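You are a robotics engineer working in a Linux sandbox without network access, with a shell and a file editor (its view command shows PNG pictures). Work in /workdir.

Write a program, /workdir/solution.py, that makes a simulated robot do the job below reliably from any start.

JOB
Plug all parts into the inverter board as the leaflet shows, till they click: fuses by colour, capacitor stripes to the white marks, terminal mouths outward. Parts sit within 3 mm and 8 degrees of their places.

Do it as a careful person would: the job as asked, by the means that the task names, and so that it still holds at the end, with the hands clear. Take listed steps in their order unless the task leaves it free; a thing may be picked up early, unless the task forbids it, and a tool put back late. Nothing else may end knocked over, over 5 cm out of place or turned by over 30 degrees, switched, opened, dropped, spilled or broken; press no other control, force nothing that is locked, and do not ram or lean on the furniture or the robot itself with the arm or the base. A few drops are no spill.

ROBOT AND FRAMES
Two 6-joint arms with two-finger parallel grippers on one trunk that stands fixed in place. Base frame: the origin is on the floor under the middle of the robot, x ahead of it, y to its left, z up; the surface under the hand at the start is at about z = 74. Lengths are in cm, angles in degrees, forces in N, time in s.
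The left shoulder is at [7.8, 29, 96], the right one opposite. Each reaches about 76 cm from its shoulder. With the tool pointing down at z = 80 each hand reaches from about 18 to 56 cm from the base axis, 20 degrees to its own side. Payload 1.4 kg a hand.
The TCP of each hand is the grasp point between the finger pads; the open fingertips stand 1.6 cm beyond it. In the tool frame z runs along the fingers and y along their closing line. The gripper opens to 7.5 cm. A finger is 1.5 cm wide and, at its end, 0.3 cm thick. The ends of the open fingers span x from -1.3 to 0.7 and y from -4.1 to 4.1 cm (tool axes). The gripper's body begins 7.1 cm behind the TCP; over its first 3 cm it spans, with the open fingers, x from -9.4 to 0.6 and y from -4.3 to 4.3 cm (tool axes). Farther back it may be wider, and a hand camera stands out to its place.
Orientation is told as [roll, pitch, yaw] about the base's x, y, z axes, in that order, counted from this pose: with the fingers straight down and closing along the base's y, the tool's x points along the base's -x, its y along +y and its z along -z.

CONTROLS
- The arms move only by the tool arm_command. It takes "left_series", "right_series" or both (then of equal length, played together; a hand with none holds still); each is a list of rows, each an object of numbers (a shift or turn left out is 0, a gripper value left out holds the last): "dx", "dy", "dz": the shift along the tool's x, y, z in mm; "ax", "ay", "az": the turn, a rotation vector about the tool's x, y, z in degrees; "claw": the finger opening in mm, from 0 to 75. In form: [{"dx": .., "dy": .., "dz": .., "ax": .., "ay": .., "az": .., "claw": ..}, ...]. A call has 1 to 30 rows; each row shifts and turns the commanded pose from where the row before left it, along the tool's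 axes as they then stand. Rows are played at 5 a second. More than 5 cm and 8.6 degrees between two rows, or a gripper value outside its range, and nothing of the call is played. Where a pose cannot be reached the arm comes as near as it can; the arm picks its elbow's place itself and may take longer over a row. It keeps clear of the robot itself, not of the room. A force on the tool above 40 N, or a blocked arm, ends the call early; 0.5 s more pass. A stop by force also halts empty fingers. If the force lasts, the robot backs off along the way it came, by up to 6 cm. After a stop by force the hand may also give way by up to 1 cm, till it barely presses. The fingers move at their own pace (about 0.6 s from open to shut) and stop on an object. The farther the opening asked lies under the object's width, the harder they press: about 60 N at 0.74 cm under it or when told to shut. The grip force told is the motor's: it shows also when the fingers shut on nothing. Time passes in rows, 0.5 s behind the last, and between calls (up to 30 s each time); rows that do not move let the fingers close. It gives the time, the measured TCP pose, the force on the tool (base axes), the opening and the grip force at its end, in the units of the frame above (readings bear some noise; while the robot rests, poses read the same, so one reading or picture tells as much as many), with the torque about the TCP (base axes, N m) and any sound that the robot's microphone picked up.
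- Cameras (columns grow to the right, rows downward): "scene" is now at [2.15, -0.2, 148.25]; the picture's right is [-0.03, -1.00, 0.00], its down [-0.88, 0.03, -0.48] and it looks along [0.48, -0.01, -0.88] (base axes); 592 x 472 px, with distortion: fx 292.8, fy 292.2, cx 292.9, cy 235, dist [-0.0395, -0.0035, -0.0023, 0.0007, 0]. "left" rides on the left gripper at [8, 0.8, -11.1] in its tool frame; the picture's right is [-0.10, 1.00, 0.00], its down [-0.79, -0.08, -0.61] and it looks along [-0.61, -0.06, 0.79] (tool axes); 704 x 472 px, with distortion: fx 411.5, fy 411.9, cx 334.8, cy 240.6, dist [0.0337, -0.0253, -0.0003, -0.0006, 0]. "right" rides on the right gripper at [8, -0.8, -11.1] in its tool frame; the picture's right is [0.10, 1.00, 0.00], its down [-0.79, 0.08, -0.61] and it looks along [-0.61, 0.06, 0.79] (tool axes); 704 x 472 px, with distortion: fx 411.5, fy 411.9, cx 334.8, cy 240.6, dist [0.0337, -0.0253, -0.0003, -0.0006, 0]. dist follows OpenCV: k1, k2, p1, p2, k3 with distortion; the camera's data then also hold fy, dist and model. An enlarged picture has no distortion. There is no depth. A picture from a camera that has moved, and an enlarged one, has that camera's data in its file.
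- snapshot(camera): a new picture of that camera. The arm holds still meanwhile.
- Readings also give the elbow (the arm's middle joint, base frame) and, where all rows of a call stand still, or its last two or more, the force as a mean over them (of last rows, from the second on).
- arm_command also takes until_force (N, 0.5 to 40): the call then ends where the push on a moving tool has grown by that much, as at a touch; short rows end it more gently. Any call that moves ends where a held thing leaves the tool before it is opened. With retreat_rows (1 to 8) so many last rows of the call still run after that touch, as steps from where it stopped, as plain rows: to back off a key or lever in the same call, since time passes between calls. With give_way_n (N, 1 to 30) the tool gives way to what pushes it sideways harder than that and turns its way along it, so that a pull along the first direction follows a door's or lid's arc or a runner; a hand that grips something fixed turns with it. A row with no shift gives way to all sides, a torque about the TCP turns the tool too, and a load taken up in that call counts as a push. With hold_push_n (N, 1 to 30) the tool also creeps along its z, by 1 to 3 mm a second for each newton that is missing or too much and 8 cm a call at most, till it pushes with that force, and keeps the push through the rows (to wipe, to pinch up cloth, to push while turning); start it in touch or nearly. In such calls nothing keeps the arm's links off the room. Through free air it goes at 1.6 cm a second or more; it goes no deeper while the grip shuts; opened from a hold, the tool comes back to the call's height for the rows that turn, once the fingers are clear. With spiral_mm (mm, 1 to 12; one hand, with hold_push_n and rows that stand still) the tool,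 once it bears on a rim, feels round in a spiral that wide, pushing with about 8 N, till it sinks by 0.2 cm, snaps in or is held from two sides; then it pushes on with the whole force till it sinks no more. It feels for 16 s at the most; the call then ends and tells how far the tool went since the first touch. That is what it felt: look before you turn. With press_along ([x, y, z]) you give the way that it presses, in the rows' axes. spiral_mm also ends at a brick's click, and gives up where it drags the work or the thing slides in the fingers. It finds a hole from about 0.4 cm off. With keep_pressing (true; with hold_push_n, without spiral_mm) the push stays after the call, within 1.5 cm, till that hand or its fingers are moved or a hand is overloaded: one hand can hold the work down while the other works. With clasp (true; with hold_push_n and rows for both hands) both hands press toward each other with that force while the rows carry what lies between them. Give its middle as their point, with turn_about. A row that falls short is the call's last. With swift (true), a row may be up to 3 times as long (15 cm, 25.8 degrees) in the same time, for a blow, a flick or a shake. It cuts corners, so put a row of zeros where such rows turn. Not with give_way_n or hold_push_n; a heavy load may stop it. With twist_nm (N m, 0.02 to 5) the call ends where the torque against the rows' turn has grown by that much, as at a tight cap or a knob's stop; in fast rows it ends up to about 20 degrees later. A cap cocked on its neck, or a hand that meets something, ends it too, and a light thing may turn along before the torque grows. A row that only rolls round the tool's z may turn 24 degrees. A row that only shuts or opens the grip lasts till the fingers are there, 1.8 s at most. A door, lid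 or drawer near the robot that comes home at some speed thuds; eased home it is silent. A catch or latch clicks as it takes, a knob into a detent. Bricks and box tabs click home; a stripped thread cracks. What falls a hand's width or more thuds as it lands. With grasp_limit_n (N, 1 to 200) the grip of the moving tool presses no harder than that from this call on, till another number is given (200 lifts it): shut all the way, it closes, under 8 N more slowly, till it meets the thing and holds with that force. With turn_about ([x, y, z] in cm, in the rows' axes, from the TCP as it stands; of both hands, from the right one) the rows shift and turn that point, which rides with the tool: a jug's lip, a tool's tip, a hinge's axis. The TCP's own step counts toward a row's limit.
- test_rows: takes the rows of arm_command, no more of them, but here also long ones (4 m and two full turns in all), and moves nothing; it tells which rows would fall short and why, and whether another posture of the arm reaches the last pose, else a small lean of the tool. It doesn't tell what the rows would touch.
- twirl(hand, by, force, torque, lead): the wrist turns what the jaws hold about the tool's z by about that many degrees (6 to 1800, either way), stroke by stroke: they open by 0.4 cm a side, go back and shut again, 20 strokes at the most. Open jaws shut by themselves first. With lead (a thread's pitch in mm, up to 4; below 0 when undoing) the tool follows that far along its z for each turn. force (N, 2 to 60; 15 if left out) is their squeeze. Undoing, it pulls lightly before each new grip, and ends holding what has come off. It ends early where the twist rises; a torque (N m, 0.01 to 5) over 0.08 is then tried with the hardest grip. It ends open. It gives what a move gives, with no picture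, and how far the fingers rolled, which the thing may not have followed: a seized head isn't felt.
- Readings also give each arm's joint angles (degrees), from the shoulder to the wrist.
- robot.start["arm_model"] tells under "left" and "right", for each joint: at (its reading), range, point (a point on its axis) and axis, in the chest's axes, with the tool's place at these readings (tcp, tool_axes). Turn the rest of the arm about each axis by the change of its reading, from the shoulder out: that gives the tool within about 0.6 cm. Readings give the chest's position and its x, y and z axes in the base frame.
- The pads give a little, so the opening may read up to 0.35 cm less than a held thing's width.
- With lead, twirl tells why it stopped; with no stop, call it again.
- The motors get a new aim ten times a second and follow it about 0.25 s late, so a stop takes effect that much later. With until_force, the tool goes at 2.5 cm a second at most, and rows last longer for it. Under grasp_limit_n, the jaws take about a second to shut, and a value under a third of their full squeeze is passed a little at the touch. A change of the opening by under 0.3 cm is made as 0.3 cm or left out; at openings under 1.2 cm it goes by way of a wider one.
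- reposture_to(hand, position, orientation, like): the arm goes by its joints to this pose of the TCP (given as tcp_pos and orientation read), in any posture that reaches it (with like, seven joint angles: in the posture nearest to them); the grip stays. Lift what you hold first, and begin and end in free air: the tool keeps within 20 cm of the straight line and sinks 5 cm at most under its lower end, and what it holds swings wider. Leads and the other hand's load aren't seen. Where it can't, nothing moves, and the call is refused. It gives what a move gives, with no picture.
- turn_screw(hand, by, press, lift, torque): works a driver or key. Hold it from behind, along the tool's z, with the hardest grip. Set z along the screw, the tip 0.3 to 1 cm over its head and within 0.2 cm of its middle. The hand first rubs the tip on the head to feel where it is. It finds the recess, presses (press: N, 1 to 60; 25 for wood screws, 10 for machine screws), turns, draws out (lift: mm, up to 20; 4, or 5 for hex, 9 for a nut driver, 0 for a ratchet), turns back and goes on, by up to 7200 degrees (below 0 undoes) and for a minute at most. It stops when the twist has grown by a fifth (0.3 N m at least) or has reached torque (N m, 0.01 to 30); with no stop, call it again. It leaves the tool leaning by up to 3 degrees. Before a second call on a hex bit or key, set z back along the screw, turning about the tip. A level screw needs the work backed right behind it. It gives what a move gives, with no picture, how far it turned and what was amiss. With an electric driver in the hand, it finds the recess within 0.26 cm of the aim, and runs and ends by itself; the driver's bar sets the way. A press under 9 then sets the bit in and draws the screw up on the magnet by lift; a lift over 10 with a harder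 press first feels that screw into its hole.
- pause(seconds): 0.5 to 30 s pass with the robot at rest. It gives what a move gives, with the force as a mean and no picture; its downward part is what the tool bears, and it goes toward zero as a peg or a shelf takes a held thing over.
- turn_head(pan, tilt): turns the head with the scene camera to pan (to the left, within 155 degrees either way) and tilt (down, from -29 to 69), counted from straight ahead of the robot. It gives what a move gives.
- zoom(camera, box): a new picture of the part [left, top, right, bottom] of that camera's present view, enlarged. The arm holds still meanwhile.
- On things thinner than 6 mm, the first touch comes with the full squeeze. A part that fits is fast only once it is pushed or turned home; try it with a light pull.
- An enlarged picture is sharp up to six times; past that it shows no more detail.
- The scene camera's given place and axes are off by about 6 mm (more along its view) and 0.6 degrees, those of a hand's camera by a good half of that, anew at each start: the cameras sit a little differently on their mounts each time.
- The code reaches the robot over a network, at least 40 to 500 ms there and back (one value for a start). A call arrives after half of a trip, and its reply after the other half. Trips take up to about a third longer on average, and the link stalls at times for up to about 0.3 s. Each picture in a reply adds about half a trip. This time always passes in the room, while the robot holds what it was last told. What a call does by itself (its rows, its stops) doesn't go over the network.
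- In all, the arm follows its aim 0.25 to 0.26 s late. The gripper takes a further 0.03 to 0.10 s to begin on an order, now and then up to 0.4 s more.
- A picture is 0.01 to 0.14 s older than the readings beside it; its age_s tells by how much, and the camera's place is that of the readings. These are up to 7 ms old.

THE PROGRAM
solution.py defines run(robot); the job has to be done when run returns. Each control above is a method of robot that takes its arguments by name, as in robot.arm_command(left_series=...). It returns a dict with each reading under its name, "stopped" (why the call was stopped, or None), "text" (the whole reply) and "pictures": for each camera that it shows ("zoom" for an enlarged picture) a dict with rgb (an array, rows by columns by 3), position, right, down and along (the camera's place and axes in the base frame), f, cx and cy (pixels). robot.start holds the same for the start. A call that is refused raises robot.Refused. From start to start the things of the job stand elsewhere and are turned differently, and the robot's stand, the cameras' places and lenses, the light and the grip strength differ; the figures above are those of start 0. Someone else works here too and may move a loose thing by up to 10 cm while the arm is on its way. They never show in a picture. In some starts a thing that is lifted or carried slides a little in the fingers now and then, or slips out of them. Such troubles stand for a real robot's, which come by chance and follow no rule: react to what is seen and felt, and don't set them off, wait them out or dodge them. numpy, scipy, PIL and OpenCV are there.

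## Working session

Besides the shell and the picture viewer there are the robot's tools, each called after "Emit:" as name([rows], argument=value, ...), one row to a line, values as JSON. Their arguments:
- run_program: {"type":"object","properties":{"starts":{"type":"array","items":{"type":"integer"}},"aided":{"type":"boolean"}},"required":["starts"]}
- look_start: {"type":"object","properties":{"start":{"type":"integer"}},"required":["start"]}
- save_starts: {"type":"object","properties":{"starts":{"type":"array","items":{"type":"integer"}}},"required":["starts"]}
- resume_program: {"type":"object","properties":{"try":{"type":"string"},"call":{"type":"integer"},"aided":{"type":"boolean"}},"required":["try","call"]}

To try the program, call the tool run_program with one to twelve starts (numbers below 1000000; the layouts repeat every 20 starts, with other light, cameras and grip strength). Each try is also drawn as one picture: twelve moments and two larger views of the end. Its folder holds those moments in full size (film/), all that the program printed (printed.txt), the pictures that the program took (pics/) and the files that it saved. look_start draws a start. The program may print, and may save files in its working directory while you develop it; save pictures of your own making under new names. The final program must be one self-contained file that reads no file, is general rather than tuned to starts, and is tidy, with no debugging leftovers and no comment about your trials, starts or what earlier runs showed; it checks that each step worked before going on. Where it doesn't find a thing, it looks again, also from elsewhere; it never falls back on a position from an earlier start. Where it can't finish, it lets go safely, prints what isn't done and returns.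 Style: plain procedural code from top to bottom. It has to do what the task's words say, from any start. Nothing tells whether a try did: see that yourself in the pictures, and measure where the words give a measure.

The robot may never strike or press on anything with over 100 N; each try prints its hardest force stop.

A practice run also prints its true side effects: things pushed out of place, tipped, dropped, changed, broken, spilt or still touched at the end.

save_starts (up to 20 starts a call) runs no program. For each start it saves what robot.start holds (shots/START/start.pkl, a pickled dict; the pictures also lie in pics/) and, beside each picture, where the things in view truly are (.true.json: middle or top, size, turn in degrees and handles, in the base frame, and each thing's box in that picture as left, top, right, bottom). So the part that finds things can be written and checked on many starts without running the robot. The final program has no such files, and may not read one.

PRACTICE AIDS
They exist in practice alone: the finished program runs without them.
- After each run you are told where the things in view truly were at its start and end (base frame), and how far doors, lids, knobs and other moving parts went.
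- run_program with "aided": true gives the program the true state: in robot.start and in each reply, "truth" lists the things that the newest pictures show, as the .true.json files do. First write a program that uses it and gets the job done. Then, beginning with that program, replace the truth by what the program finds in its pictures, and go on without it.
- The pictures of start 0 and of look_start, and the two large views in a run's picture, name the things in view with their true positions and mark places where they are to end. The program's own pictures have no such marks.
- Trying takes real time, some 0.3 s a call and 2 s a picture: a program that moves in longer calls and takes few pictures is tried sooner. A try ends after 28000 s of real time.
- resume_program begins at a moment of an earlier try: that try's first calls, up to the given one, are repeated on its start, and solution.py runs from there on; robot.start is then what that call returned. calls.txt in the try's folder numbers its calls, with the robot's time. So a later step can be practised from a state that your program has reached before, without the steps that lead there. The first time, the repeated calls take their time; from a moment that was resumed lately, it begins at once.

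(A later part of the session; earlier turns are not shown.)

Emit:
run_program(starts=[111])

```text
start 111: the program ran to its end; ended at 1242 s after 642 calls; force stops 0; side effects: none; picture: runs/036_start111/film.png
truly, at the start (base frame, cm): smoothing capacitor middle [51.8, 27.3, 75.2], turned -21.0 degrees; smoothing capacitor middle [36.9, 11.8, 77.0], turned -90.0 degrees; smoothing capacitor middle [44.1, 11.8, 77.0], turned -90.0 degrees; heat sink middle [49.2, -39.1, 76.7], turned -99.0 degrees; drive transformer middle [68.2, -25.3, 75.5], turned -100.0 degrees; ring choke middle [31.5, -6.5, 74.8], turned -178.0 degrees; changeover relay middle [56.0, -19.5, 75.0], turned -110.0 degrees; changeover relay middle [56.9, -5.3, 75.0], turned 6.0 degrees; blade fuse middle [29.7, 18.6, 75.9], turned -90.0 degrees; blade fuse middle [44.1, 18.6, 75.9], turned -90.0 degrees; blade fuse middle [29.8, 5.5, 74.4], turned 4.0 degrees; driver module middle [25.5, -16.3, 74.6], turned -172.0 degrees; terminal plug middle [42.1, -37.9, 75.9], turned -99.0 degrees; terminal plug middle [26.4, -9.2, 74.8], turned 9.0 degrees; parts holder middle [40.5, 15.2, 74.7], turned -90.0 degrees; parts holder middle [39.1, -34.0, 74.7], turned -99.0 degrees
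truly, at the end (base frame, cm): smoothing capacitor middle [47.7, 0.5, 77.9], turned -90.0 degrees; smoothing capacitor middle [47.7, -9.1, 77.9], turned -90.0 degrees; smoothing capacitor middle [47.7, -4.4, 77.9], turned -90.0 degrees; heat sink middle [47.9, -16.0, 77.5], turned -90.0 degrees; drive transformer middle [42.3, 0.0, 77.4], turned -90.0 degrees; ring choke middle [42.3, -5.9, 77.6], turned -90.0 degrees; changeover relay middle [42.5, -11.5, 78.5], turned -90.0 degrees; changeover relay middle [42.5, -16.5, 78.5], turned -90.0 degrees; blade fuse middle [37.7, 0.7, 78.1], turned -90.0 degrees; blade fuse middle [37.7, -3.7, 78.0], turned -90.0 degrees; blade fuse middle [37.7, -8.1, 78.1], turned -90.0 degrees; driver module middle [37.5, -14.5, 78.2], turned -90.0 degrees; terminal plug middle [42.7, -21.3, 77.7], turned -90.0 degrees; terminal plug middle [37.7, -21.3, 77.7], turned -90.0 degrees; multimeter middle [28.5, 46.5, 75.1], turned -90.0 degrees; fuse tin middle [39.0, 45.5, 75.0], turned -90.0 degrees
All parts are plugged in.
```

```bash
cd /workdir; cat src/s4_arms.py
```

```text
# ---------------------------------------------------------------- readings and calibration
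# Each arm has 24 corrections: joint offsets, joint give under load, a nudge of its base and one of its camera.

CORRECTION_MEAN = np.r_[np.zeros(6), 0, 0.05, 0.02, 0.27, 0.15, 0, np.zeros(12)]
CORRECTION_SIGMA = np.r_[0.7, 0.5, 0.5, 2.5, 1.8, 1.5, 0.01, 0.04, 0.04, 0.12, 0.2, 0.01,
                         1.2, 0.7, 0.7, 0.4, 0.5, 0.5, 0.3, 0.3, 0.3, 0.25, 0.25, 0.25]
BACKLASH = np.array([0.17, 0.07, 0.02, 0.05, 0.05, 0.06])
STIFFNESS = np.array([80, 80, 80, 10, 10, 10])  # N m per radian


def call(name, **arguments):
    try:
        reply = getattr(S.robot, name)(**arguments)
    except S.robot.Refused as refusal:
        raise Trouble('%s was refused: %s' % (name, refusal))
    if 'left_tcp_pos' in reply:
        S.now = reply
    for sound in re.findall(r'\b(snap|pop)\b', ' '.join(re.findall('heard:.*', reply['text']))):
        S.clicked = sound == 'snap'
        S.popped |= sound == 'pop'
    return reply


def read_tool(hand):
    R = Rotation.from_euler('xyz', S.now[hand + '_orientation'], degrees=True).as_matrix()
    return pose(S.now[hand + '_tcp_pos'], R @ DOWN)


def gap(hand):
    return S.now[hand + '_finger_gap']


def joints(hand):
    """The joint readings, made finer with the reading of the tool's place."""
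    q = np.delete(S.now[hand + '_joint angles'], 2)
    miss = carry(inv(forward(hand, q)), S.now[hand + '_tcp_pos'])
    return q + np.linalg.lstsq(joint_twists(hand, q, np.eye(4))[:3], miss, rcond=0.05)[0]


def loads(hand, q):
    """The torque (N m) that the arm's weight puts on each joint."""
    tool, places, axes = chain(hand, q)
    centres = np.vstack([(places[1:4] + places[2:5]) / 2, places[4], carry(tool, [-3.5, 0, -9])])
    weights = np.array([0.128, 0.098, 0.044, 0.039, 0.078]) * (np.arange(1, 6) >= np.arange(6)[:, None])
    arms = ((centres - places[:, None]) * weights[..., None]).sum(1)
    return arms[:, 0] * axes[:, 1] - arms[:, 1] * axes[:, 0]


def stand(hand):
    shoulder = pose([6, 30 * SIDE[hand], 96])
    return nudge(shoulder, S.correction[hand][12:18]) @ inv(shoulder)


def mount(hand):
    return nudge(S.mount[hand], S.correction[hand][18:])


def true_joints(hand, q):
    return q + S.correction[hand][:6] + S.correction[hand][6:12] * loads(hand, q)


def settled_joints(hand):
    """The joint readings, less the play that the last motion has taken up."""
    q = joints(hand)
    return q - BACKLASH * S.way[hand]


def tool_at(hand, q):
    return stand(hand) @ forward(hand, true_joints(hand, q))


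def tool(hand):
    """Where the tool truly is."""
    return tool_at(hand, settled_joints(hand))


def rough_joints(hand, T):
    """The readings at which the tool is about at T, or at each of a stack of poses."""
    c = S.correction[hand]
    return inverse(hand, inv(stand(hand)) @ T) - c[:6] - c[6:12] * [0, 10, 5.2, 0.4, 0, 0]


def solve(hand, T):
    """The readings at which the tool is truly at T."""
    q = rough_joints(hand, T)
    return q + inverse(hand, inv(stand(hand)) @ T) - true_joints(hand, q)


def weigh(information, shift, angle):
    """A whitening matrix for a fit, with a floor under its errors."""
    spread = inv(information + 1e-4 * np.eye(6)) + np.diag([shift ** 2] * 3 + [angle ** 2] * 3)
    return np.linalg.cholesky(inv(spread)).T


def calibrate(hand):
    """Fits the arm's corrections to all sightings of the board and of the hand's own fingers."""
    for _ in range(3):
        c = S.correction[hand]
        A, b = [np.diag(1 / CORRECTION_SIGMA)], [(CORRECTION_MEAN - c) / CORRECTION_SIGMA]
        for q, seen, white in S.sightings[hand] + S.finger_sightings[hand]:
            frame = mount(hand) @ seen
            J = np.zeros((6, 24))
            J[:, 18:] = lever(seen)
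            if q is None:
                miss = offset(frame, np.eye(4))
            else:
                miss = offset(tool_at(hand, q) @ frame, S.board)
                J[:, :6] = joint_twists(hand, true_joints(hand, q), frame)
                J[:, 6:12] = J[:, :6] * loads(hand, q)
                J[:, 12:18] = lever(inv(pose([6, 30 * SIDE[hand], 96])) @ S.board)
            trust = 1 if _ == 0 else 1 / np.sqrt(1 + norm(white @ miss) ** 2 / 25)
            A.append(trust * white @ J)
            b.append(trust * white @ miss)
        S.correction[hand] = c + np.linalg.lstsq(np.vstack(A), np.concatenate(b), rcond=None)[0]


def lever(T):
    """How a frame that lies at T in another is nudged by a nudge of that other (6 x 6)."""
    R = T[:3, :3]
    return np.block([[R.T, (np.radians(np.cross(np.eye(3), T[:3, 3])) @ R).T], [np.zeros((3, 3)), R.T]])


# ---------------------------------------------------------------- pictures

def given_pose(pic):
    U, _, V = np.linalg.svd(np.c_[pic['right'], pic['down'], pic['along']])
    return pose(pic['position'], U @ V)


def hiders(skip=None):
    """The hands, the fixtures and the parts that are held or seated, as solids in the world."""
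    solids = [s for hand in HANDS for s in moved(hand_solids(gap(hand)), tool(hand), 0.06)]
    names = ('stand', 'holder') + ('base', 'board', 'socket') * (skip is not BOARD)
    solids += [planes(carry(T, box(*(2 * half - 0.1)))) for T, half, name in S.fixtures if name in names]
    for part in S.parts:
        if (part.seated or part.hand) and part is not skip:
            T = tool(part.hand) @ part.hold if part.hand else part.pose
            solids += moved([planes(box(*part.kind.size[:2], (0, part.kind.size[2])))], T, 0.08)
    return solids


def dress(pic, camera, skip):
    pic = dict(pic, camera=camera, hiders=hiders(skip))
    pic['pose'] = S.scene_fix @ given_pose(pic) if camera == 'scene' else tool(camera) @ mount(camera)
    return pic


def snapshot(camera, skip=None):
    pic = dress(call('snapshot', camera=camera)['pictures'][camera], camera, skip)
    S.lens[camera] = pic
    return pic


def zoom(camera, point, times, skip=None):
    """An enlarged picture round a point of the world."""
    whole = dict(S.lens[camera])
    if camera != 'scene':
        whole['pose'] = tool(camera) @ mount(camera)
    size = np.array(whole['rgb'].shape[1::-1])
    corner = np.clip(pixel(whole, point) - size / times / 2, 0, size - size / times)
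    reply = call('zoom', camera=camera, box=[int(v) for v in (*corner, *(corner + size / times))])
    return dress(reply['pictures']['zoom'], camera, skip)


# ---------------------------------------------------------------- moving
# S.aim holds the commanded joints. Friction keeps each joint behind its aim, as a rule by S.lag and just now by S.trail,
# so fine moves aim that far ahead.

def row(step):
    return dict(zip(('dx', 'dy', 'dz', 'ax', 'ay', 'az'), (step * [10, 10, 10, 1, 1, 1]).tolist()))


def rows_to(hand, aims):
    """Rows that take the commanded pose through the given joint angles."""
    rows, q, A = [], S.aim[hand], forward(hand, S.aim[hand])
    for aim in aims:
        for count in itertools.count(1):
            poses = [A] + [forward(hand, q + (aim - q) * (k + 1) / count) for k in range(count)]
            steps = np.array([offset(a, b) for a, b in zip(poses, poses[1:])])
            if norm(steps[:, :3]).max() < 4 and norm(steps[:, 3:]).max() < 8.4:
                break
        rows += [row(step) for step in steps]
        q, A = aim, poses[-1]
    return rows


def play(hand, aims, claw=None, rest=1, hardest_grip=200):
    """Plays a path of commanded joint angles."""
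    aims = [np.clip(aim, LOW + 0.3, HIGH - 0.3) for aim in aims]
    rows = rows_to(hand, aims) + [{'dx': 0.} for _ in range(rest)]
    if claw is not None:
        rows[0]['claw'] = float(np.clip(10 * claw, 0, 75))
    before = joints(hand)
    if aims:
        S.aim[hand], S.trail[hand] = aims[-1], np.zeros(6)
    for first in range(0, len(rows), 30):
        reply = call('arm_command', grasp_limit_n=hardest_grip, **{hand + '_series': rows[first:first + 30]})
        if reply['stopped'] or 'out of reach' in reply['text']:
            for each in HANDS if reply['stopped'] else [hand]:
                S.aim[each], S.adrift[each] = joints(each), True
            raise Trouble('the %s arm was stopped: %s' % (hand, reply['stopped'] or 'out of reach'))
    q = joints(hand)
    ahead = S.aim[hand] - q
    S.way[hand] = np.where(abs(q - before) > 0.15, np.sign(np.where(abs(ahead) > 0.2, ahead, q - before)), S.way[hand])


def anchor(hand):
    """Makes the commanded pose a known one again. The hand has to be in free air."""
    q = np.clip(joints(hand), LOW + 1, HIGH - 1)
    T = forward(hand, q)
    angles = Rotation.from_matrix(T[:3, :3] @ DOWN).as_euler('xyz', degrees=True)
    with suppress(Trouble):
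        call('reposture_to', hand=hand, position=T[:3, 3].tolist(), orientation=angles.tolist(),
             like=np.insert(q, 2, 0).tolist())
        S.adrift[hand] = False
    S.aim[hand] = q


def leading(hand, path):
    """Aims that make the joints follow a path of wanted angles in spite of their friction."""
    path = np.vstack([settled_joints(hand), path])
    way = np.sign(path[-1] - path[0]) * (abs(path[-1] - path[0]) > 0.12)
    lag = np.where(way > 0, *S.lag[hand])
    lag += 0.8 * (S.trail[hand] * way > 0) * (abs(S.trail[hand]) - lag)
    return list(path + np.where(way == 0, S.way[hand] * BACKLASH, way * (lag + BACKLASH)))


def learn_lag(hand, motion):
    """Notes how far the joints trail their aims after they have turned by so much in free air."""
    q = joints(hand)
    trail = np.clip(S.aim[hand] - q, -2.2, 2.2)
    S.trail[hand] = trail * (abs(motion) > 0.4) * (trail * motion > 0)
    for side, known in zip((1, -1), S.lag[hand]):
        known += 0.2 * (q[2] > 55) * (S.trail[hand] * side > 0) * np.clip(abs(trail) - known, -0.5, 0.5)


def thrust(hand, point, force):
    """How far the aims have to lead the soft joints to press straight down on a point with that force."""
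    arms = np.degrees(joint_twists(hand, joints(hand), inv(tool(hand)) @ pose(point))[2]) / 100
    return np.degrees(-force * arms / STIFFNESS)


def glide(hand, goal, speed=2.5, learn=False, rest=2):
    """Moves the tool in a straight line to a true pose, at so many cm a second."""
    start, before = tool(hand), joints(hand)
    step = offset(start, goal)
    swing = abs(solve(hand, goal) - before)[:3].max()
    count = int(max(norm(step[:3]) * 5 / speed, norm(step[3:]) / speed, swing * 1.8 / speed, 1.5) + 0.5)
    play(hand, leading(hand, [solve(hand, between(start, goal, (k + 1) / count)) for k in range(count)]), rest=rest)
    if learn:
        learn_lag(hand, joints(hand) - before)


def set_down(hand, tip, point):
    """Lowers a point of the tool frame on to a point just below it and lets it bear there lightly.

    The wrist steers, in small steps, while the other joints rest in their friction. Then the shoulder alone goes down.
    """
    shoulder_lag = max(S.trail[hand][1], S.lag[hand][0, 1])
    for steps_left in range(9, -1, -1):
        q, T, step = joints(hand), tool(hand) @ pose(tip), np.zeros(6)
        J = T[:3, :3] @ joint_twists(hand, q, pose(tip))[:3]
        step[[1, 3, 4]] = np.linalg.solve(J[:, [1, 3, 4]], point - T[:3, 3])
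        aim = q + (S.lag[hand][0] - S.lag[hand][1]) / 2
        if norm(J[:2, 3:] @ step[3:]) < 0.11 - 0.006 * steps_left or not steps_left:
            break
        way = np.sign(step) * (abs(step) > 0.09) * [0, 0, 0, 1, 1, 0]
        lead = way * (np.where(way > 0, *S.lag[hand]) + BACKLASH * (1 - way * S.way[hand]))
        aim = np.where(way == 0, aim, q + step + lead)
        play(hand, [(S.aim[hand] + aim) / 2, aim])
    say('   steered', 9 - steps_left, norm(J[:2, 3:] @ step[3:]), 'q3', q[2])  #dev
    down, push = (q + step + shoulder_lag + 0.6 - aim) * np.eye(6)[1], thrust(hand, point, 4)
    play(hand, [aim + down * share for share in (0.5, 0.7, 0.85, 1, 1)] + [aim + down + push * share for share in (0.5, 1)])


def grip(hand, opening):
    play(hand, [], claw=opening, rest=3)
```

```bash
cd /workdir; ls runs | tail -3; cp solution.py tmp/final_v6.py
```

```text
034_start80
035_start27
036_start111
```

View /workdir/runs/036_start111/film.png

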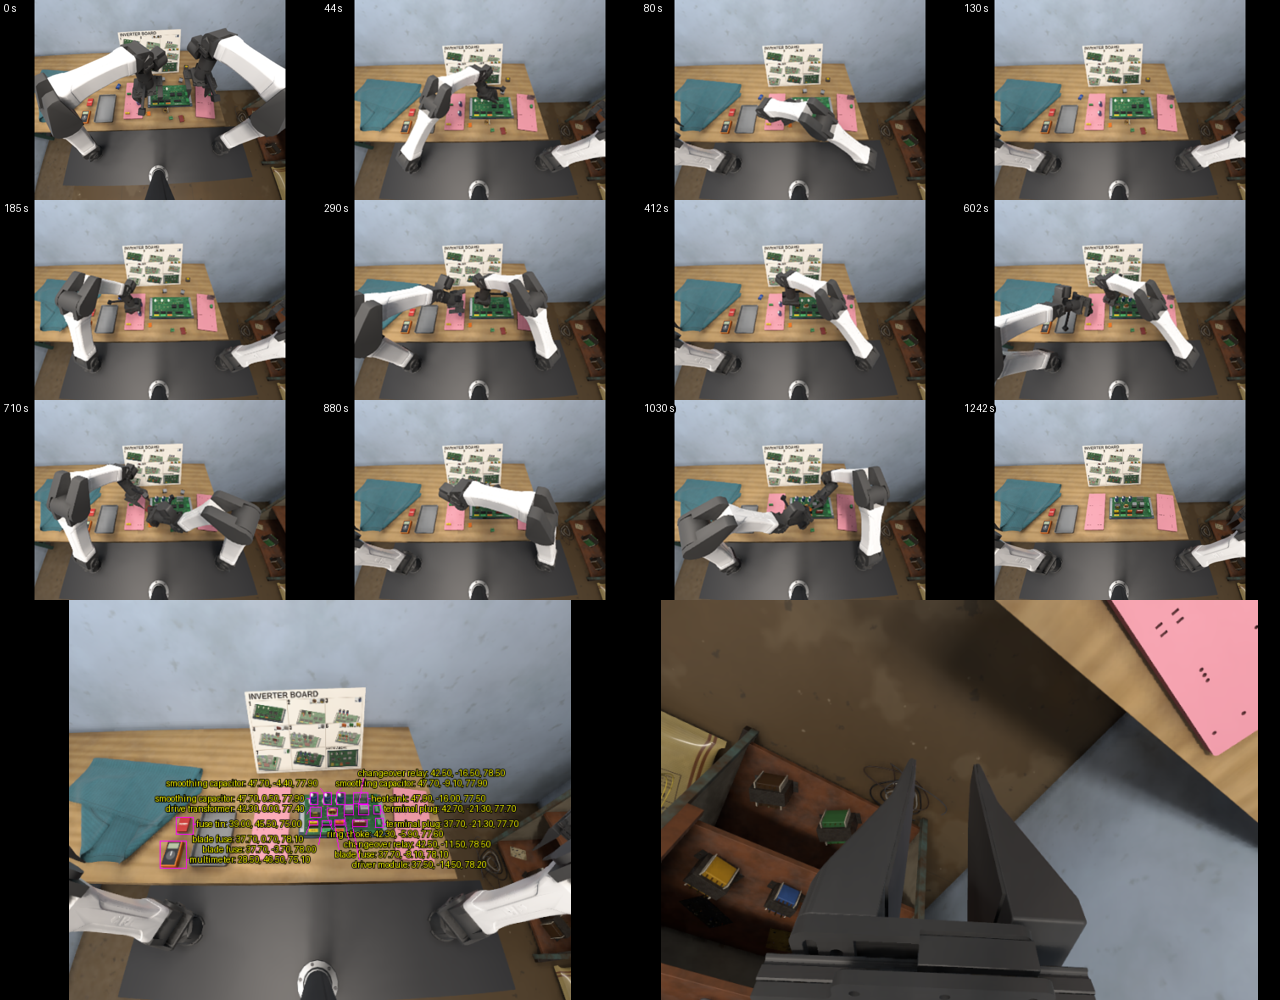

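```bash
cd /workdir; cat dev/x10.py; ls runs/035_start27 runs/035_start27/pics; cat runs/035_start27/out.txt | head -40; cat runs/035_start27/printed.txt | head -30; grep -n "heat sink" -A6 runs/034_start27/out.txt | sed -n 1,110p | cut -c1-220
```

```text
def load(d,ck,n):
    restore('/workdir/runs/%s/c%04d.pkl'%(d,ck)); S.popped=False
    for p in S.parts: p.tried=getattr(p,'tried',False); p.doubted=0
    with open('/workdir/runs/%s/moves.pkl'%d,'rb') as f:
        while True:
            k,st,_=pickle.load(f)
            if k>n: break
            S.aim={h:st[h][1] for h in HANDS}
def tr(name):
    return [np.array(t['centre']+[t['yaw'],t['tilt']]) for t in getattr(S,'truth',[]) if name in t['name']]
def run(robot):
    S.robot,S.now=robot,robot.start; load('034_start27',231,237); S.random=np.random.default_rng(0)
    S.lens['scene']=snapshot('scene'); part=[p for p in S.parts if p.name=='heat sink'][0]; ims=[]
    for g in (7.5,5.5,4):
        if g<7: grip('right',g)
        p=snapshot('right'); ims.append(overlay(p,[(part.kind.model,part.pose)])); print(gap('right'),tr('sink'))
    z=zoom('scene',middle(part.kind,part.pose),5); ims.append(cv2.resize(overlay(z,[(part.kind.model,part.pose)]),(704,472)))
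    cv2.imwrite('m.png',cv2.resize(np.vstack([np.hstack(ims[:2]),np.hstack(ims[2:])]),None,fx=.8,fy=.8))
runs/035_start27:
calls.txt
film
film.png
m.png
moves.pkl
p0001.pkl
p0002.pkl
p0004.pkl
p0006.pkl
p0007.pkl
pics
printed.txt
solution.py

runs/035_start27/pics:
277_scene.json
277_scene.png
278_right.json
278_right.png
280_right.json
280_right.png
282_right.json
282_right.png
283_zoom.json
283_zoom.png
7.46 [array([ 76.1, -26.1,  75.2, 137. ,  90. ])]
5.46 [array([ 76.1, -26.1,  75.2, 137. ,  90. ])]
3.95 [array([ 76.1, -26.1,  75.2, 137. ,  90. ])]
27:[69 96s]   found heat sink 0.99 [76 -26 75] up [0.00 1.00 -.00] yaw 137
28-[69 96s]   found driver 0.99 [58 -15 75] up [0.02 1.00 .02] yaw 81
29-[69 96s]   found choke 0.97 [55 36 75] up [-.00 1.00 -.02] yaw 54
30-[69 96s]   found transformer 0.90 [36 -4.97 75] up [0.00 1.00 .01] yaw 130
31-[69 96s]   survey done; missing set()
32-[70 96s]   label hues [28 140 56]
33-[70 96s] FETCH choke left cost 4.23 at [55 36 75] lean 8.80 w 3.40
--
168:[231 446s] FETCH heat sink right cost 31.08 at [76 -26 75] lean 54.63 w 5.49
169:[233 453s]   examine heat sink 0.62 [-.11 -.07 -.76 -.17 -.80 .92]
170-[235 460s]   half way [0.26 -.23 -.03 .27 -.14 .23] F=[-13   0   2] open 7.46
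171-[236 464s]   close_in [2.42 .86 .68 -1.15 2.81 1.02] F=[ 5 -1 -1]
172-[237 466s]   close_in [0.07 -.13 .26 .17 -.34 -.09] F=[ 5  0 -2]
173-[238 468s]   gripped 0.00 of 5.49
174:[240 473s] TROUBLE the grip on the heat sink missed
175:[254 480s]   found heat sink 0.99 [76 -26 75] up [-.00 1.00 -.00] yaw 136
176-[254 480s]   survey done; missing set()
177:[254 480s] FETCH heat sink right cost 36.12 at [76 -26 75] lean 54.63 w 5.49
178:[256 496s]   examine heat sink 0.64 [-.30 -.06 -.72 -.54 1.79 1.47]
179:[256 496s] FETCH heat sink right cost 35.96 at [76 -27 75] lean 54.63 w 5.31
180:[258 502s]   examine heat sink 0.70 [0.28 .06 .31 .49 -1.62 -1.88]
181-[260 510s]   half way [-.20 .24 .00 -.42 -.57 .15] F=[-12  -1   2] open 7.49
182-[261 513s]   close_in [2.22 -.78 .56 .80 2.49 -1.13] F=[2 1 0]
183-[262 515s]   close_in [0.31 .07 .14 -.45 -.43 .02] F=[ 2  0 -2]
184-[263 517s]   gripped 0.00 of 5.31
185:[265 522s] TROUBLE the grip on the heat sink missed
186:[280 530s]   found heat sink 0.99 [77 -27 75] up [0.00 1.00 -.00] yaw 136
187-[280 530s]   survey done; missing set()
188:[280 530s] TROUBLE no heat sink is within reach
189-[301 543s]   found relay 1.16 [62 3.24 75] up [0.01 1.00 -.01] yaw -37
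190-[301 543s]   found terminal 1.13 [45 -32 76] up [-.00 .01 1.00] yaw -104
191-[301 543s]   found terminal 1.13 [31 -29 76] up [-.00 .00 1.00] yaw -104
192-[301 543s]   found yellow fuse 1.12 [28 24 74] up [-.00 1.00 .03] yaw -167
193-[301 543s]   found green fuse 1.10 [30 16 74] up [0.00 1.00 .05] yaw -10
194-[301 543s]   found relay 1.06 [38 -31 77] up [0.00 .01 1.00] yaw -104
--
196:[301 543s]   found heat sink 0.98 [77 -27 75] up [0.00 1.00 -.00] yaw 136
197-[301 543s]   found orange fuse 0.94 [36 15 76] up [0.00 .01 1.00] yaw -90
198-[301 543s]   survey done; missing set()
199:[301 543s] TROUBLE no heat sink is within reach
200-[322 577s]   found relay 1.16 [62 3.24 75] up [0.01 1.00 -.01] yaw -37
201-[322 577s]   found terminal 1.14 [31 -29 76] up [-.00 .00 1.00] yaw -104
202-[322 577s]   found terminal 1.13 [45 -32 76] up [-.00 .01 1.00] yaw -104
203-[322 577s]   found yellow fuse 1.12 [28 24 74] up [-.00 1.00 .03] yaw -167
204-[322 577s]   found green fuse 1.10 [30 16 74] up [0.00 1.00 .05] yaw -10
205-[322 577s]   found relay 1.07 [38 -31 77] up [0.00 .01 1.00] yaw -104
206:[322 577s]   found heat sink 0.98 [77 -27 75] up [0.00 1.00 -.00] yaw 136
207-[322 577s]   found driver 0.98 [58 -15 75] up [0.02 1.00 .02] yaw 81
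208-[322 577s]   found orange fuse 0.94 [36 15 76] up [-.00 .01 1.00] yaw -90
209-[322 577s]   survey done; missing set()
210:[322 577s] TROUBLE no heat sink is within reach
211:[323 606s] ===== heat sink False took 160 real 987
212-[343 606s]   found relay 1.16 [62 3.24 75] up [0.01 1.00 -.01] yaw -37
213-[343 606s]   found terminal 1.13 [45 -32 76] up [-.00 .01 1.00] yaw -104
214-[343 606s]   found terminal 1.13 [31 -29 76] up [-.00 .00 1.00] yaw -104
215-[343 606s]   found yellow fuse 1.12 [28 24 74] up [-.00 1.00 .03] yaw -167
216-[343 606s]   found green fuse 1.10 [30 16 74] up [0.00 1.00 .05] yaw -10
217-[343 606s]   found relay 1.06 [38 -31 77] up [0.00 .01 1.00] yaw -104
--
219:[343 606s]   found heat sink 0.98 [77 -27 75] up [0.00 1.00 -.00] yaw 136
220-[343 606s]   found orange fuse 0.93 [36 15 76] up [0.00 .01 1.00] yaw -91
221-[343 606s]   survey done; missing set()
222-[343 606s] FETCH driver right cost 6.82 at [58 -15 75] lean 21.29 w 4.40
223-[345 634s]   examine driver 0.78 [-.10 .08 .17 1.39 -.55 -.97]
224-[346 638s]   half way [0.27 -.00 -.02 .04 -.23 .08] F=[-12  -4   1] open 6.37
225-[347 640s]   close_in [0.36 -.04 .01 .09 1.00 -.11] F=[-11  -3   2]cat: runs/035_start27/out.txt: No such file or directory
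```

View /workdir/runs/035_start27/m.png

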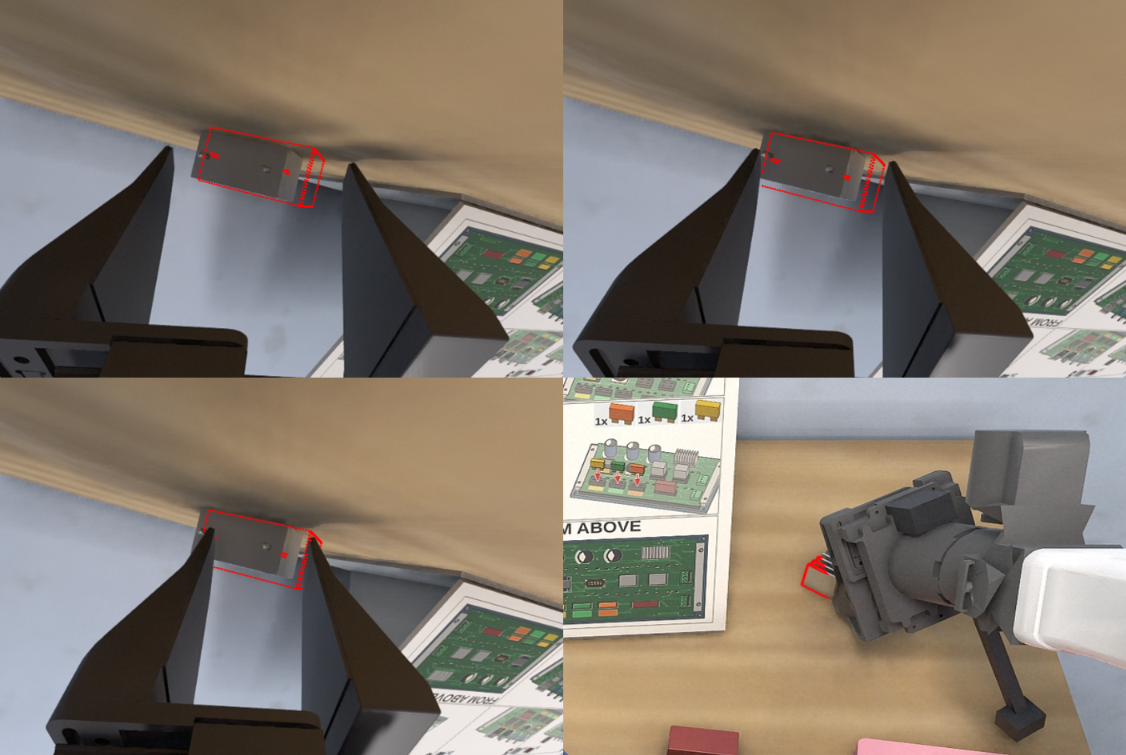

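```bash
cd /workdir; cat tmp/t14.py; cat dev/lib.py; cat src/s2_models.py | sed -n 1,225p
```

```text
exec(open('/workdir/dev/lib.py').read())
ims=[]
plain=build([(box(4.6,2.4,(0,3.4)),'grey',1)]+pins(pairs(1.6,0),0.8))
for d,n,m in (('034_start27',233,237),('034_start27',258,262),('031_start7',250,253),('031_start7',273,276)):
    d='runs/'+d
    if n not in pic_files(d): print('no',n); continue
    p=pic_at(d,n); part=[q for q in S.parts if q.name=='heat sink'][0]; k=part.kind; K=part.pose; eye=p['pose'][:3,3]
    best=None
    for dd in (-1.5,-.7,0,.7,1.5):
        T=spotted(k,p,[pose(dd*unit(middle(k,K)-eye))@K],1,1)[0]
        T,_,q=fit(plain,[p],T,[1,1,1,3,3,5],None,inv(T)@pose(middle(k,T)),reaches=(6,4,3,2,1.5,1.2))
        if best is None or q>best[0]: best=q,T
    q,T=best; ims.append(crop(p,[(plain,T)],middle(k,T),k=2,size=330))
    c=pickle.load(open(max(f for f in glob.glob(d+'/c0*.pkl') if int(f[-8:-4])<=n),'rb')); S.correction=c['correction']; S.mount=c['mount']
    M=moves(d); qq=M[m]['right'][0]; A=tool_at('right',qq)
    print(d,n,'q %.2f'%q,'known',middle(k,K),'fit',middle(k,T),'depth diff %.2f'%(norm(middle(k,T)-eye)-norm(middle(k,K)-eye)),'elbow %.0f corr'%qq[2],c['correction']['right'][:6])
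    print('    tips rel. to fit centre',*[carry(A,[-0.3,s*2.5,1.6])-middle(k,T) for s in (1,-1)])
cv2.imwrite('tmp/m.png',np.hstack(ims))
import sys,glob,pickle,json,os
sys.path.insert(0,'/workdir/dev')
exec(''.join(open(f).read() for f in sorted(glob.glob('/workdir/src/s*.py'))))
from data import *
np.set_printoptions(precision=2,suppress=True,linewidth=200)
_t=open('/workdir/dev/tail.py').read(); exec(_t[_t.index('def overlay'):])
def named(truth):
    out=[];n=0
    for q in truth:
        if q['name'] in TN:
            name=TN[q['name']]
            if 'fuse' in name: name=('yellow','green','orange')[n]+' fuse'; n+=1
            out.append((name,truth_pose(q)))
    return out
def shot_truth(s):
    d=json.load(open(glob.glob('/workdir/shots/%d/pics/*scene.true.json'%(s%20))[0])); return d if isinstance(d,list) else d['things']
def runpics(d):
    out=[]
    ps=sorted(glob.glob(d+'/p[0-9]*.pkl'),key=lambda f:int(os.path.basename(f)[1:-4]))
    fs=sorted([f for f in glob.glob(d+'/pics/*.png') if not os.path.basename(f).startswith('000_')],key=lambda f:int(os.path.basename(f).split('_')[0]))
    if len(fs)==len(ps)+1: del fs[3]
    byn={int(os.path.basename(f).split('_')[0]):f for f in fs}
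    for f,g in zip(ps,fs):
        n=int(os.path.basename(f)[1:-4]); t=pickle.load(open(f,'rb')); p=t[0]; p['file']=g; p['n']=n; p['tools'],p['parts'],p['board']=t[1:4]; out.append(p)
    return out
def moves(d):
    out={}
    with open(d+'/moves.pkl','rb') as f:
        while True:
            try: n,st,stop=pickle.load(f); out[n]=st
            except EOFError: return out
import functools
@functools.lru_cache(None)
def pic_files(d):
    ps=sorted(glob.glob(d+'/p[0-9]*.pkl')); fs=sorted([f for f in glob.glob(d+'/pics/*.png') if not os.path.basename(f).startswith('000_')],key=lambda f:int(os.path.basename(f).split('_')[0]))
    js=[json.load(open(f[:-4]+'.json')) for f in fs]; out={}; i=0
    for f in ps:
        p=pickle.load(open(f,'rb'))[0]
        for k in range(i,len(fs)):
            j=js[k]
            if 'position' in j and norm(np.array(j['position'])-p['position'])<.006 and norm(np.array(j['along'])-p['along'])<2e-3 and abs(j.get('f',j.get('fx',0))-p['f'])<1 and abs(j['cx']-p['cx'])<1 and abs(j['cy']-p['cy'])<1:
                out[int(os.path.basename(f)[1:-4])]=fs[k]; i=k+1; break
    return out
def pic_at(d,n):
    """Picture of call n with its state restored into S."""
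    t=pickle.load(open(d+'/p%04d.pkl'%n,'rb')); p=t[0]
    p['file']=pic_files(d)[n]; p['tools'],parts,S.board,p['truth'],S.balance,S.fixtures=t[1:7]
    rgb(p); S.parts=[SimpleNamespace(name=a,kind=KINDS[a],pose=T,hand=h,hold=H,seated=s,firm=True,laid=0,tried=False,doubted=0) for a,T,h,H,s in parts]
    globals()['tool']=lambda h:p['tools'][h][0]; globals()['gap']=lambda h:p['tools'][h][1]
    p['hiders']=hiders(); return p


# ---------------------------------------------------------------- shapes of the things

# The ranges of hue, saturation and value of each colour, in a light in which the bench's wood looks like WOOD.
WOOD = np.array([200, 170, 122], np.float32)
ANY_HUE = (-99, 399)
SHADES = {
    'wood': ((32, 41), (0.31, 0.49), (0.3, 1.3)),
    'foam': ((-38, -9), (0.17, 0.47), (0.5, 1.8)),
    'dark': (ANY_HUE, (0, 0.28), (0, 0.48)),
    'grey': (ANY_HUE, (0, 0.15), (0.4, 1.0)),
    'white': (ANY_HUE, (0, 0.2), (0.7, 2)),
    'blue': ((212, 245), (0.25, 1), (0.15, 2)),
    'red': ((-5, 8), (0.38, 0.8), (0.2, 0.85)),
    'green': ((118, 155), (0.35, 0.9), (0.25, 2)),
    'yellow': ((43, 68), (0.52, 1), (0.55, 2)),
    'orange': ((14, 32), (0.56, 1), (0.6, 2)),
    'copper': ((15, 38), (0.52, 1), (0.1, 0.65)),
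}
COLOURS = list(SHADES)


def build(pieces, pitch=0.12):
    """Makes a model for the camera from convex pieces (corners, colour or None, weight of its edges).

    Edge rows: place, direction, the normals of both faces, weight. Skin rows: place, normal, colour, piece.
    """
    edges, skin, solids = [], [np.zeros((0, 8))], []
    rng = np.random.default_rng(0)
    for k, (corners, colour, weight) in enumerate(pieces):
        hull = ConvexHull(corners)
        normals = hull.equations[:, :3]
        if hull.volume / hull.area > 0.012:
            solids.append(planes(corners))
        for i, c in itertools.product(range(len(normals)), range(3)):
            j = hull.neighbors[i, c]
            a, b = corners[hull.simplices[i, c - 1]], corners[hull.simplices[i, c - 2]]
            if weight and j > i and normals[i] @ normals[j] < 0.9999 and norm(b - a) > 0.06:
                n = max(1, int(norm(b - a) / pitch))
                edges.append(np.c_[a + (np.arange(n)[:, None] + 0.5) / n * (b - a),
                                   np.tile(np.r_[unit(b - a), normals[i], normals[j], weight], (n, 1))])
        if colour:
            faces = corners[hull.simplices]
            area = np.cumsum(norm(np.cross(faces[:, 1] - faces[:, 0], faces[:, 2] - faces[:, 0])) / 2)
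            n = int(area[-1] * 10) + 1
            i = np.searchsorted(area, (np.arange(n) + 0.5) / n * area[-1])
            skin.append(np.c_[np.einsum('nk,nkd->nd', rng.dirichlet([1.6] * 3, n), faces[i]), normals[i],
                              np.tile([COLOURS.index(colour), k], (n, 1))])
    edges, skin = np.vstack(edges), np.vstack(skin)
    for k, piece in enumerate(pieces):
        faces = planes(piece[0])
        edges = edges[(edges[:, :3] @ faces[:, :3].T + faces[:, 3]).max(1) > -0.004]
        skin = skin[((skin[:, :3] @ faces[:, :3].T + faces[:, 3]).max(1) > 0.001) | (skin[:, 7] == k)]
    return SimpleNamespace(edges=edges, skin=skin, solids=solids, corners=np.vstack([p[0] for p in pieces]))


def print_at(z):
    return z - 0.01, z + 0.01


def disc(radius, z, corners=12):
    return rod([(radius, h) for h in print_at(z)], corners)


def sector(radius, z, half):
    return np.vstack([rod([(radius, h) for h in print_at(z)], 9, (180 - half, 180 + half)),
                      [[0, 0, h] for h in print_at(z)]])


def pairs(x, y):
    return sorted({(a * x, b * y) for a in (-1, 1) for b in (-1, 1)})


def pins(places, length):
    return [(rod([(0.055, 0), (0.055, 0.12 - length), (0.02, -length)], 8) + [x, y, 0], None, 1) for x, y in places]


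def blades(places, width, length):
    return [(box(width, 0.08, (-length, 0)) + [x, y, 0], None, 1) for x, y in places]


def capacitor_shape():
    mark = np.vstack([rod([(1.06, 4.015)], 9, (114, 246)), [0, 0, 4.015], [-0.5, 0, 4.025]])
    return [(rod([(1.15, 0), (1.256, 0.106), (1.256, 3.894), (1.15, 4)]), 'blue', 1), (disc(1.06, 4, 24), 'dark', 1),
            (mark, 'white', 2.5), (rod([(1.27, 0.07), (1.27, 3.88)], 4, (157.3, 202.7)), 'white', 0.5)
            ] + pins(pairs(0.5, 0), 0.7)


def relay_shape():
    return [(box(2.75, 2.02, (0, 0.54)), 'dark', 1),
            (box(2.73, 1.99, (0.54, 3.27)), 'grey', 1)] + blades(pairs(0.8, 0.5), 0.47, 0.8)


def fuse_shape(colour):
    return [(box(2.85, 0.68, (0, 1.84)), colour, 1),
            (box(2.9, 0.87, (1.84, 2.15)), colour, 1)] + blades(pairs(0.8, 0), 0.77, 1.1)


def driver_shape():
    letters = [box(0.15, 0.63, print_at(2.79)) + [x, 0.01, 0] for x in (-1.555, -0.93, -0.3, 0.515, 1.1)]
    letters += [box((0.59, 0.95), 0.11, print_at(2.79)) + [0, y, 0] for y in (-0.25, 0.02, 0.27)]
    return ([(box(4.34, 1.16, (0.03, 2.77)), 'red', 1)] + [(stroke, 'white', 1) for stroke in letters]
            + blades([(-0.73, 0)], 2.2, 0.73) + blades([(1.45, 0)], 0.68, 0.73))


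def terminal_shape():
    ways = (-0.76, 0, 0.76)
    return ([(box(1.56, 2.35, (0, 1.85)), 'green', 1), (box((0.3, 0.78), 2.12, print_at(1.85)), 'dark', 1)]
            + [(box(print_at(0.78), 0.53, (0.47, 1.18)) + [0, y, 0], 'dark', 1) for y in ways]
            + [(disc(0.24, 1.85) + [-0.2, y, 0], 'grey', 1) for y in ways] + pins([(-0.3, y) for y in ways], 0.83))


def heat_sink_shape():
    fins = [(box(0.18, 2.36, (0.48, 3.38)) + [0.5525 * k, 0, 0], 'grey', 1 if abs(k) == 4 else 0.5)
            for k in range(-4, 5)]
    return [(box(4.6, 2.36, (0, 0.48)), 'grey', 1)] + fins + pins(pairs(1.6, 0), 0.8)


def transformer_shape():
    winding = np.vstack([box(x, y, (0.63, 2.34)) for x, y in ((2.24, 2.29), (2.06, 2.71), (1.64, 2.89))])
    return ([(box(3.6, 1.57, (0.04, 2.94)), 'dark', 1), (winding, 'yellow', 1),
             (box(1.53, 2.14, print_at(2.52)), 'yellow', 1)]
            + [(box(2.44, 2.97, z), 'dark', 1) for z in ((0.28, 0.63), (2.34, 2.52))]
            + [(box(3.39, 0.48, (0, 0.28)) + [0, y, 0], 'dark', 1) for y in (-1.11, 1.11)] + pins(pairs(1.1, 0.8), 0.8))


def choke_shape():
    tube = np.radians([-90, -54, -18, 18, 54, 90])
    ring = rod(zip(1.05 + 0.55 * np.cos(tube), 0.66 * np.sin(tube)), 18)[:, [0, 2, 1]] + [0, 0, 1.95]
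    return [(box(3.4, 1.53, (0, 0.39)), 'white', 1), (ring, 'copper', 0.35)] + pins(pairs(1.1, 0), 0.73)


def kind(shape, colour, size, pin, flat=1, ways=2, faces=None):
    """A kind of part. Its frame lies in the middle of the face that sits on the board, z up, x as on the board.

    size: the body; pin: length of the pins; flat: the axis that points up when it lies; ways: 2 if a half turn about z
    leaves it alike; faces: the boxes within which fingers that close along x or along y find a hold.
    """
    whole = (size[0], size[1], (0, size[2]))
    return SimpleNamespace(model=build(shape), colour=colour, size=np.array(size), pin=pin, flat=flat, ways=ways,
                           faces=[box(*face) for face in faces or (whole, whole)])


KINDS = {
    'choke': kind(choke_shape(), 'copper', (3.4, 1.56, 3.5), 0.73, faces=((3.4, 1.5, (0, 2.3)), (2.6, 1.5, (0, 3.3)))),
    'transformer': kind(transformer_shape(), 'yellow', (3.6, 3.0, 2.95), 0.8,
                        faces=((3.6, 1.6, (0, 2.95)), (2.4, 3.0, (0.3, 2.5)))),
    'capacitor': kind(capacitor_shape(), 'blue', (2.5, 2.5, 4.0), 0.7, flat=0, ways=1,
                      faces=((2.5, 1.0, (0, 4)), (1.0, 2.5, (0, 4)))),
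    'driver': kind(driver_shape(), 'red', (4.4, 1.16, 2.8), 0.73, ways=1),
    'heat sink': kind(heat_sink_shape(), 'grey', (4.6, 2.4, 3.4), 0.8),
    'relay': kind(relay_shape(), 'grey', (2.78, 2.05, 3.3), 0.8),
    'yellow fuse': kind(fuse_shape('yellow'), 'yellow', (2.9, 0.86, 2.17), 1.1),
    'green fuse': kind(fuse_shape('green'), 'green', (2.9, 0.86, 2.17), 1.1),
    'orange fuse': kind(fuse_shape('orange'), 'orange', (2.9, 0.86, 2.17), 1.1),
    'terminal': kind(terminal_shape(), 'green', (1.58, 2.38, 1.87), 0.83, flat=0, ways=1),
}

# The leaflet's steps, in order. Places are in the board's frame: x along it toward the terminals, z up from its face.
STEPS = [
    [('choke', (-3.6, -0.2, 0)), ('transformer', (-9.5, -0.2, 0))],
    [('capacitor', (x, 5.2, 0)) for x in (-0.4, -5.2, -10)],
    [('heat sink', (6.5, 5.4, 0)), ('driver', (5, -5, 0.9))],
    [('relay', (x, 0, 1)) for x in (2, 7)],
    [('orange fuse', (-1.4, -4.8, 1.3)), ('green fuse', (-5.8, -4.8, 1.3)), ('yellow fuse', (-10.2, -4.8, 1.3))],
    [('terminal', (11.8, y, 0.9)) for y in (0.2, -4.8)],
]
SOCKETS = {'driver': (4.8, 1.2), 'relay': (3.2, 2.4), 'fuse': (3.4, 1.3), 'terminal': (2.0, 2.6)}
TABLE_Z, FOAM_Z, BOARD_Z = 74., 75.4, 76.2


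def board_shape():
    """The board's outline, its sockets and the print round each place."""
    pieces = [box(27, 16, (-0.02, 0)), box(1.46, 13.95, (0, 0.27)) + [13.95, 0, 0],
              box(1.46, 13.95, (0, 0.27)) - [13.95, 0, 0]]
    frames = {'choke': (3.55, 1.76, 1.1, 0), 'transformer': (3.75, 3.15, 1.1, 0.8), 'heat sink': (4.76, 2.57, 1.6, 0)}
    for name, (x, y, z) in itertools.chain(*STEPS):
        name = name.replace('heat sink', 'heat_sink').split()[-1].replace('_', ' ')
        marks = [box(*SOCKETS[name], (0, z))] if name in SOCKETS else []
        if name in frames:
            w, t, *pitch = frames[name]
            marks += [box(w + 0.13, t + 0.13, print_at(0)), box(w - 0.13, t - 0.13, print_at(0.008))]
            marks += [disc(r, h) + [a, b, 0] for a, b in pairs(*pitch) for r, h in ((0.29, 0.016), (0.11, 0.024))]
        elif name == 'capacitor':
            marks += [sector(1.82, 0, 55), disc(0.29, 0) + [0.5, 0, 0]]
            marks += [disc(0.11, 0.008) + [a, 0, 0] for a in (-0.5, 0.5)]
        elif name == 'fuse':
            marks += [box(3.26, 1.26, print_at(0)) - [0, 1.6, 0]]
            marks += [box(0.84, 0.16, print_at(z)) + [a, 0, 0] for a in (-0.8, 0.8)]
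        elif name == 'relay':
            marks += [box(0.52, 0.16, print_at(z)) + [a, b, 0] for a, b in pairs(0.8, 0.5)]
        elif name == 'driver':
            marks += [box(span, 0.2, print_at(z)) for span in ((-1.82, 0.42), (1.08, 1.82))]
        else:
            marks += [disc(0.12, z) + [-0.3, b, 0] for b in (-0.76, 0, 0.76)]
        pieces += [mark + [x, y, 0] for mark in marks]
    return [(piece, None, 1) for piece in pieces]


BOARD = build(board_shape(), 0.25)
FOAM = build([(box(12.4, 28, (-1.4, 0)), None, 1)], 0.3)

# Sections through a finger in the tool frame, from its tip back: z, the span in x, the span in y from the gap's edge.
FINGER = [(1.5, (-0.73, 0.54), (-0.01, 0.26)), (-1.33, (-2.6, 0.68), (-0.01, 0.63)),
          (-4.0, (-4.2, 0.73), (0.12, 1.72)), (-7.1, (-8.0, 0.7), (0.33, 2.9))]


def finger_pieces(gap):
    cuts = [box(x, y, (z,)) + [0, gap / 2, 0] for z, x, y in FINGER]
    return [np.vstack(pair) * [1, s, 1] for s in (-1, 1) for pair in zip(cuts, cuts[1:])]


def hand_solids(gap):
    """What a hand hides from a camera, in the tool frame."""
    return [planes(p) for p in finger_pieces(gap) + [box((-9.4, 1.1), 11, (-10.3, -6.8)),
                                                     box((-7.6, -1.2), 6.4, (-21, -10.3))]]


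def finger_model(gap):
    """The long edges and the tips of the fingers."""
    model = build([(piece, None, 1) for piece in finger_pieces(gap)])
    z, lengthwise = model.edges[:, 2], abs(model.edges[:, 5]) > 0.3
    model.edges = model.edges[(lengthwise & (z > -5.5)) | (z > 1.2)]
    return model
```

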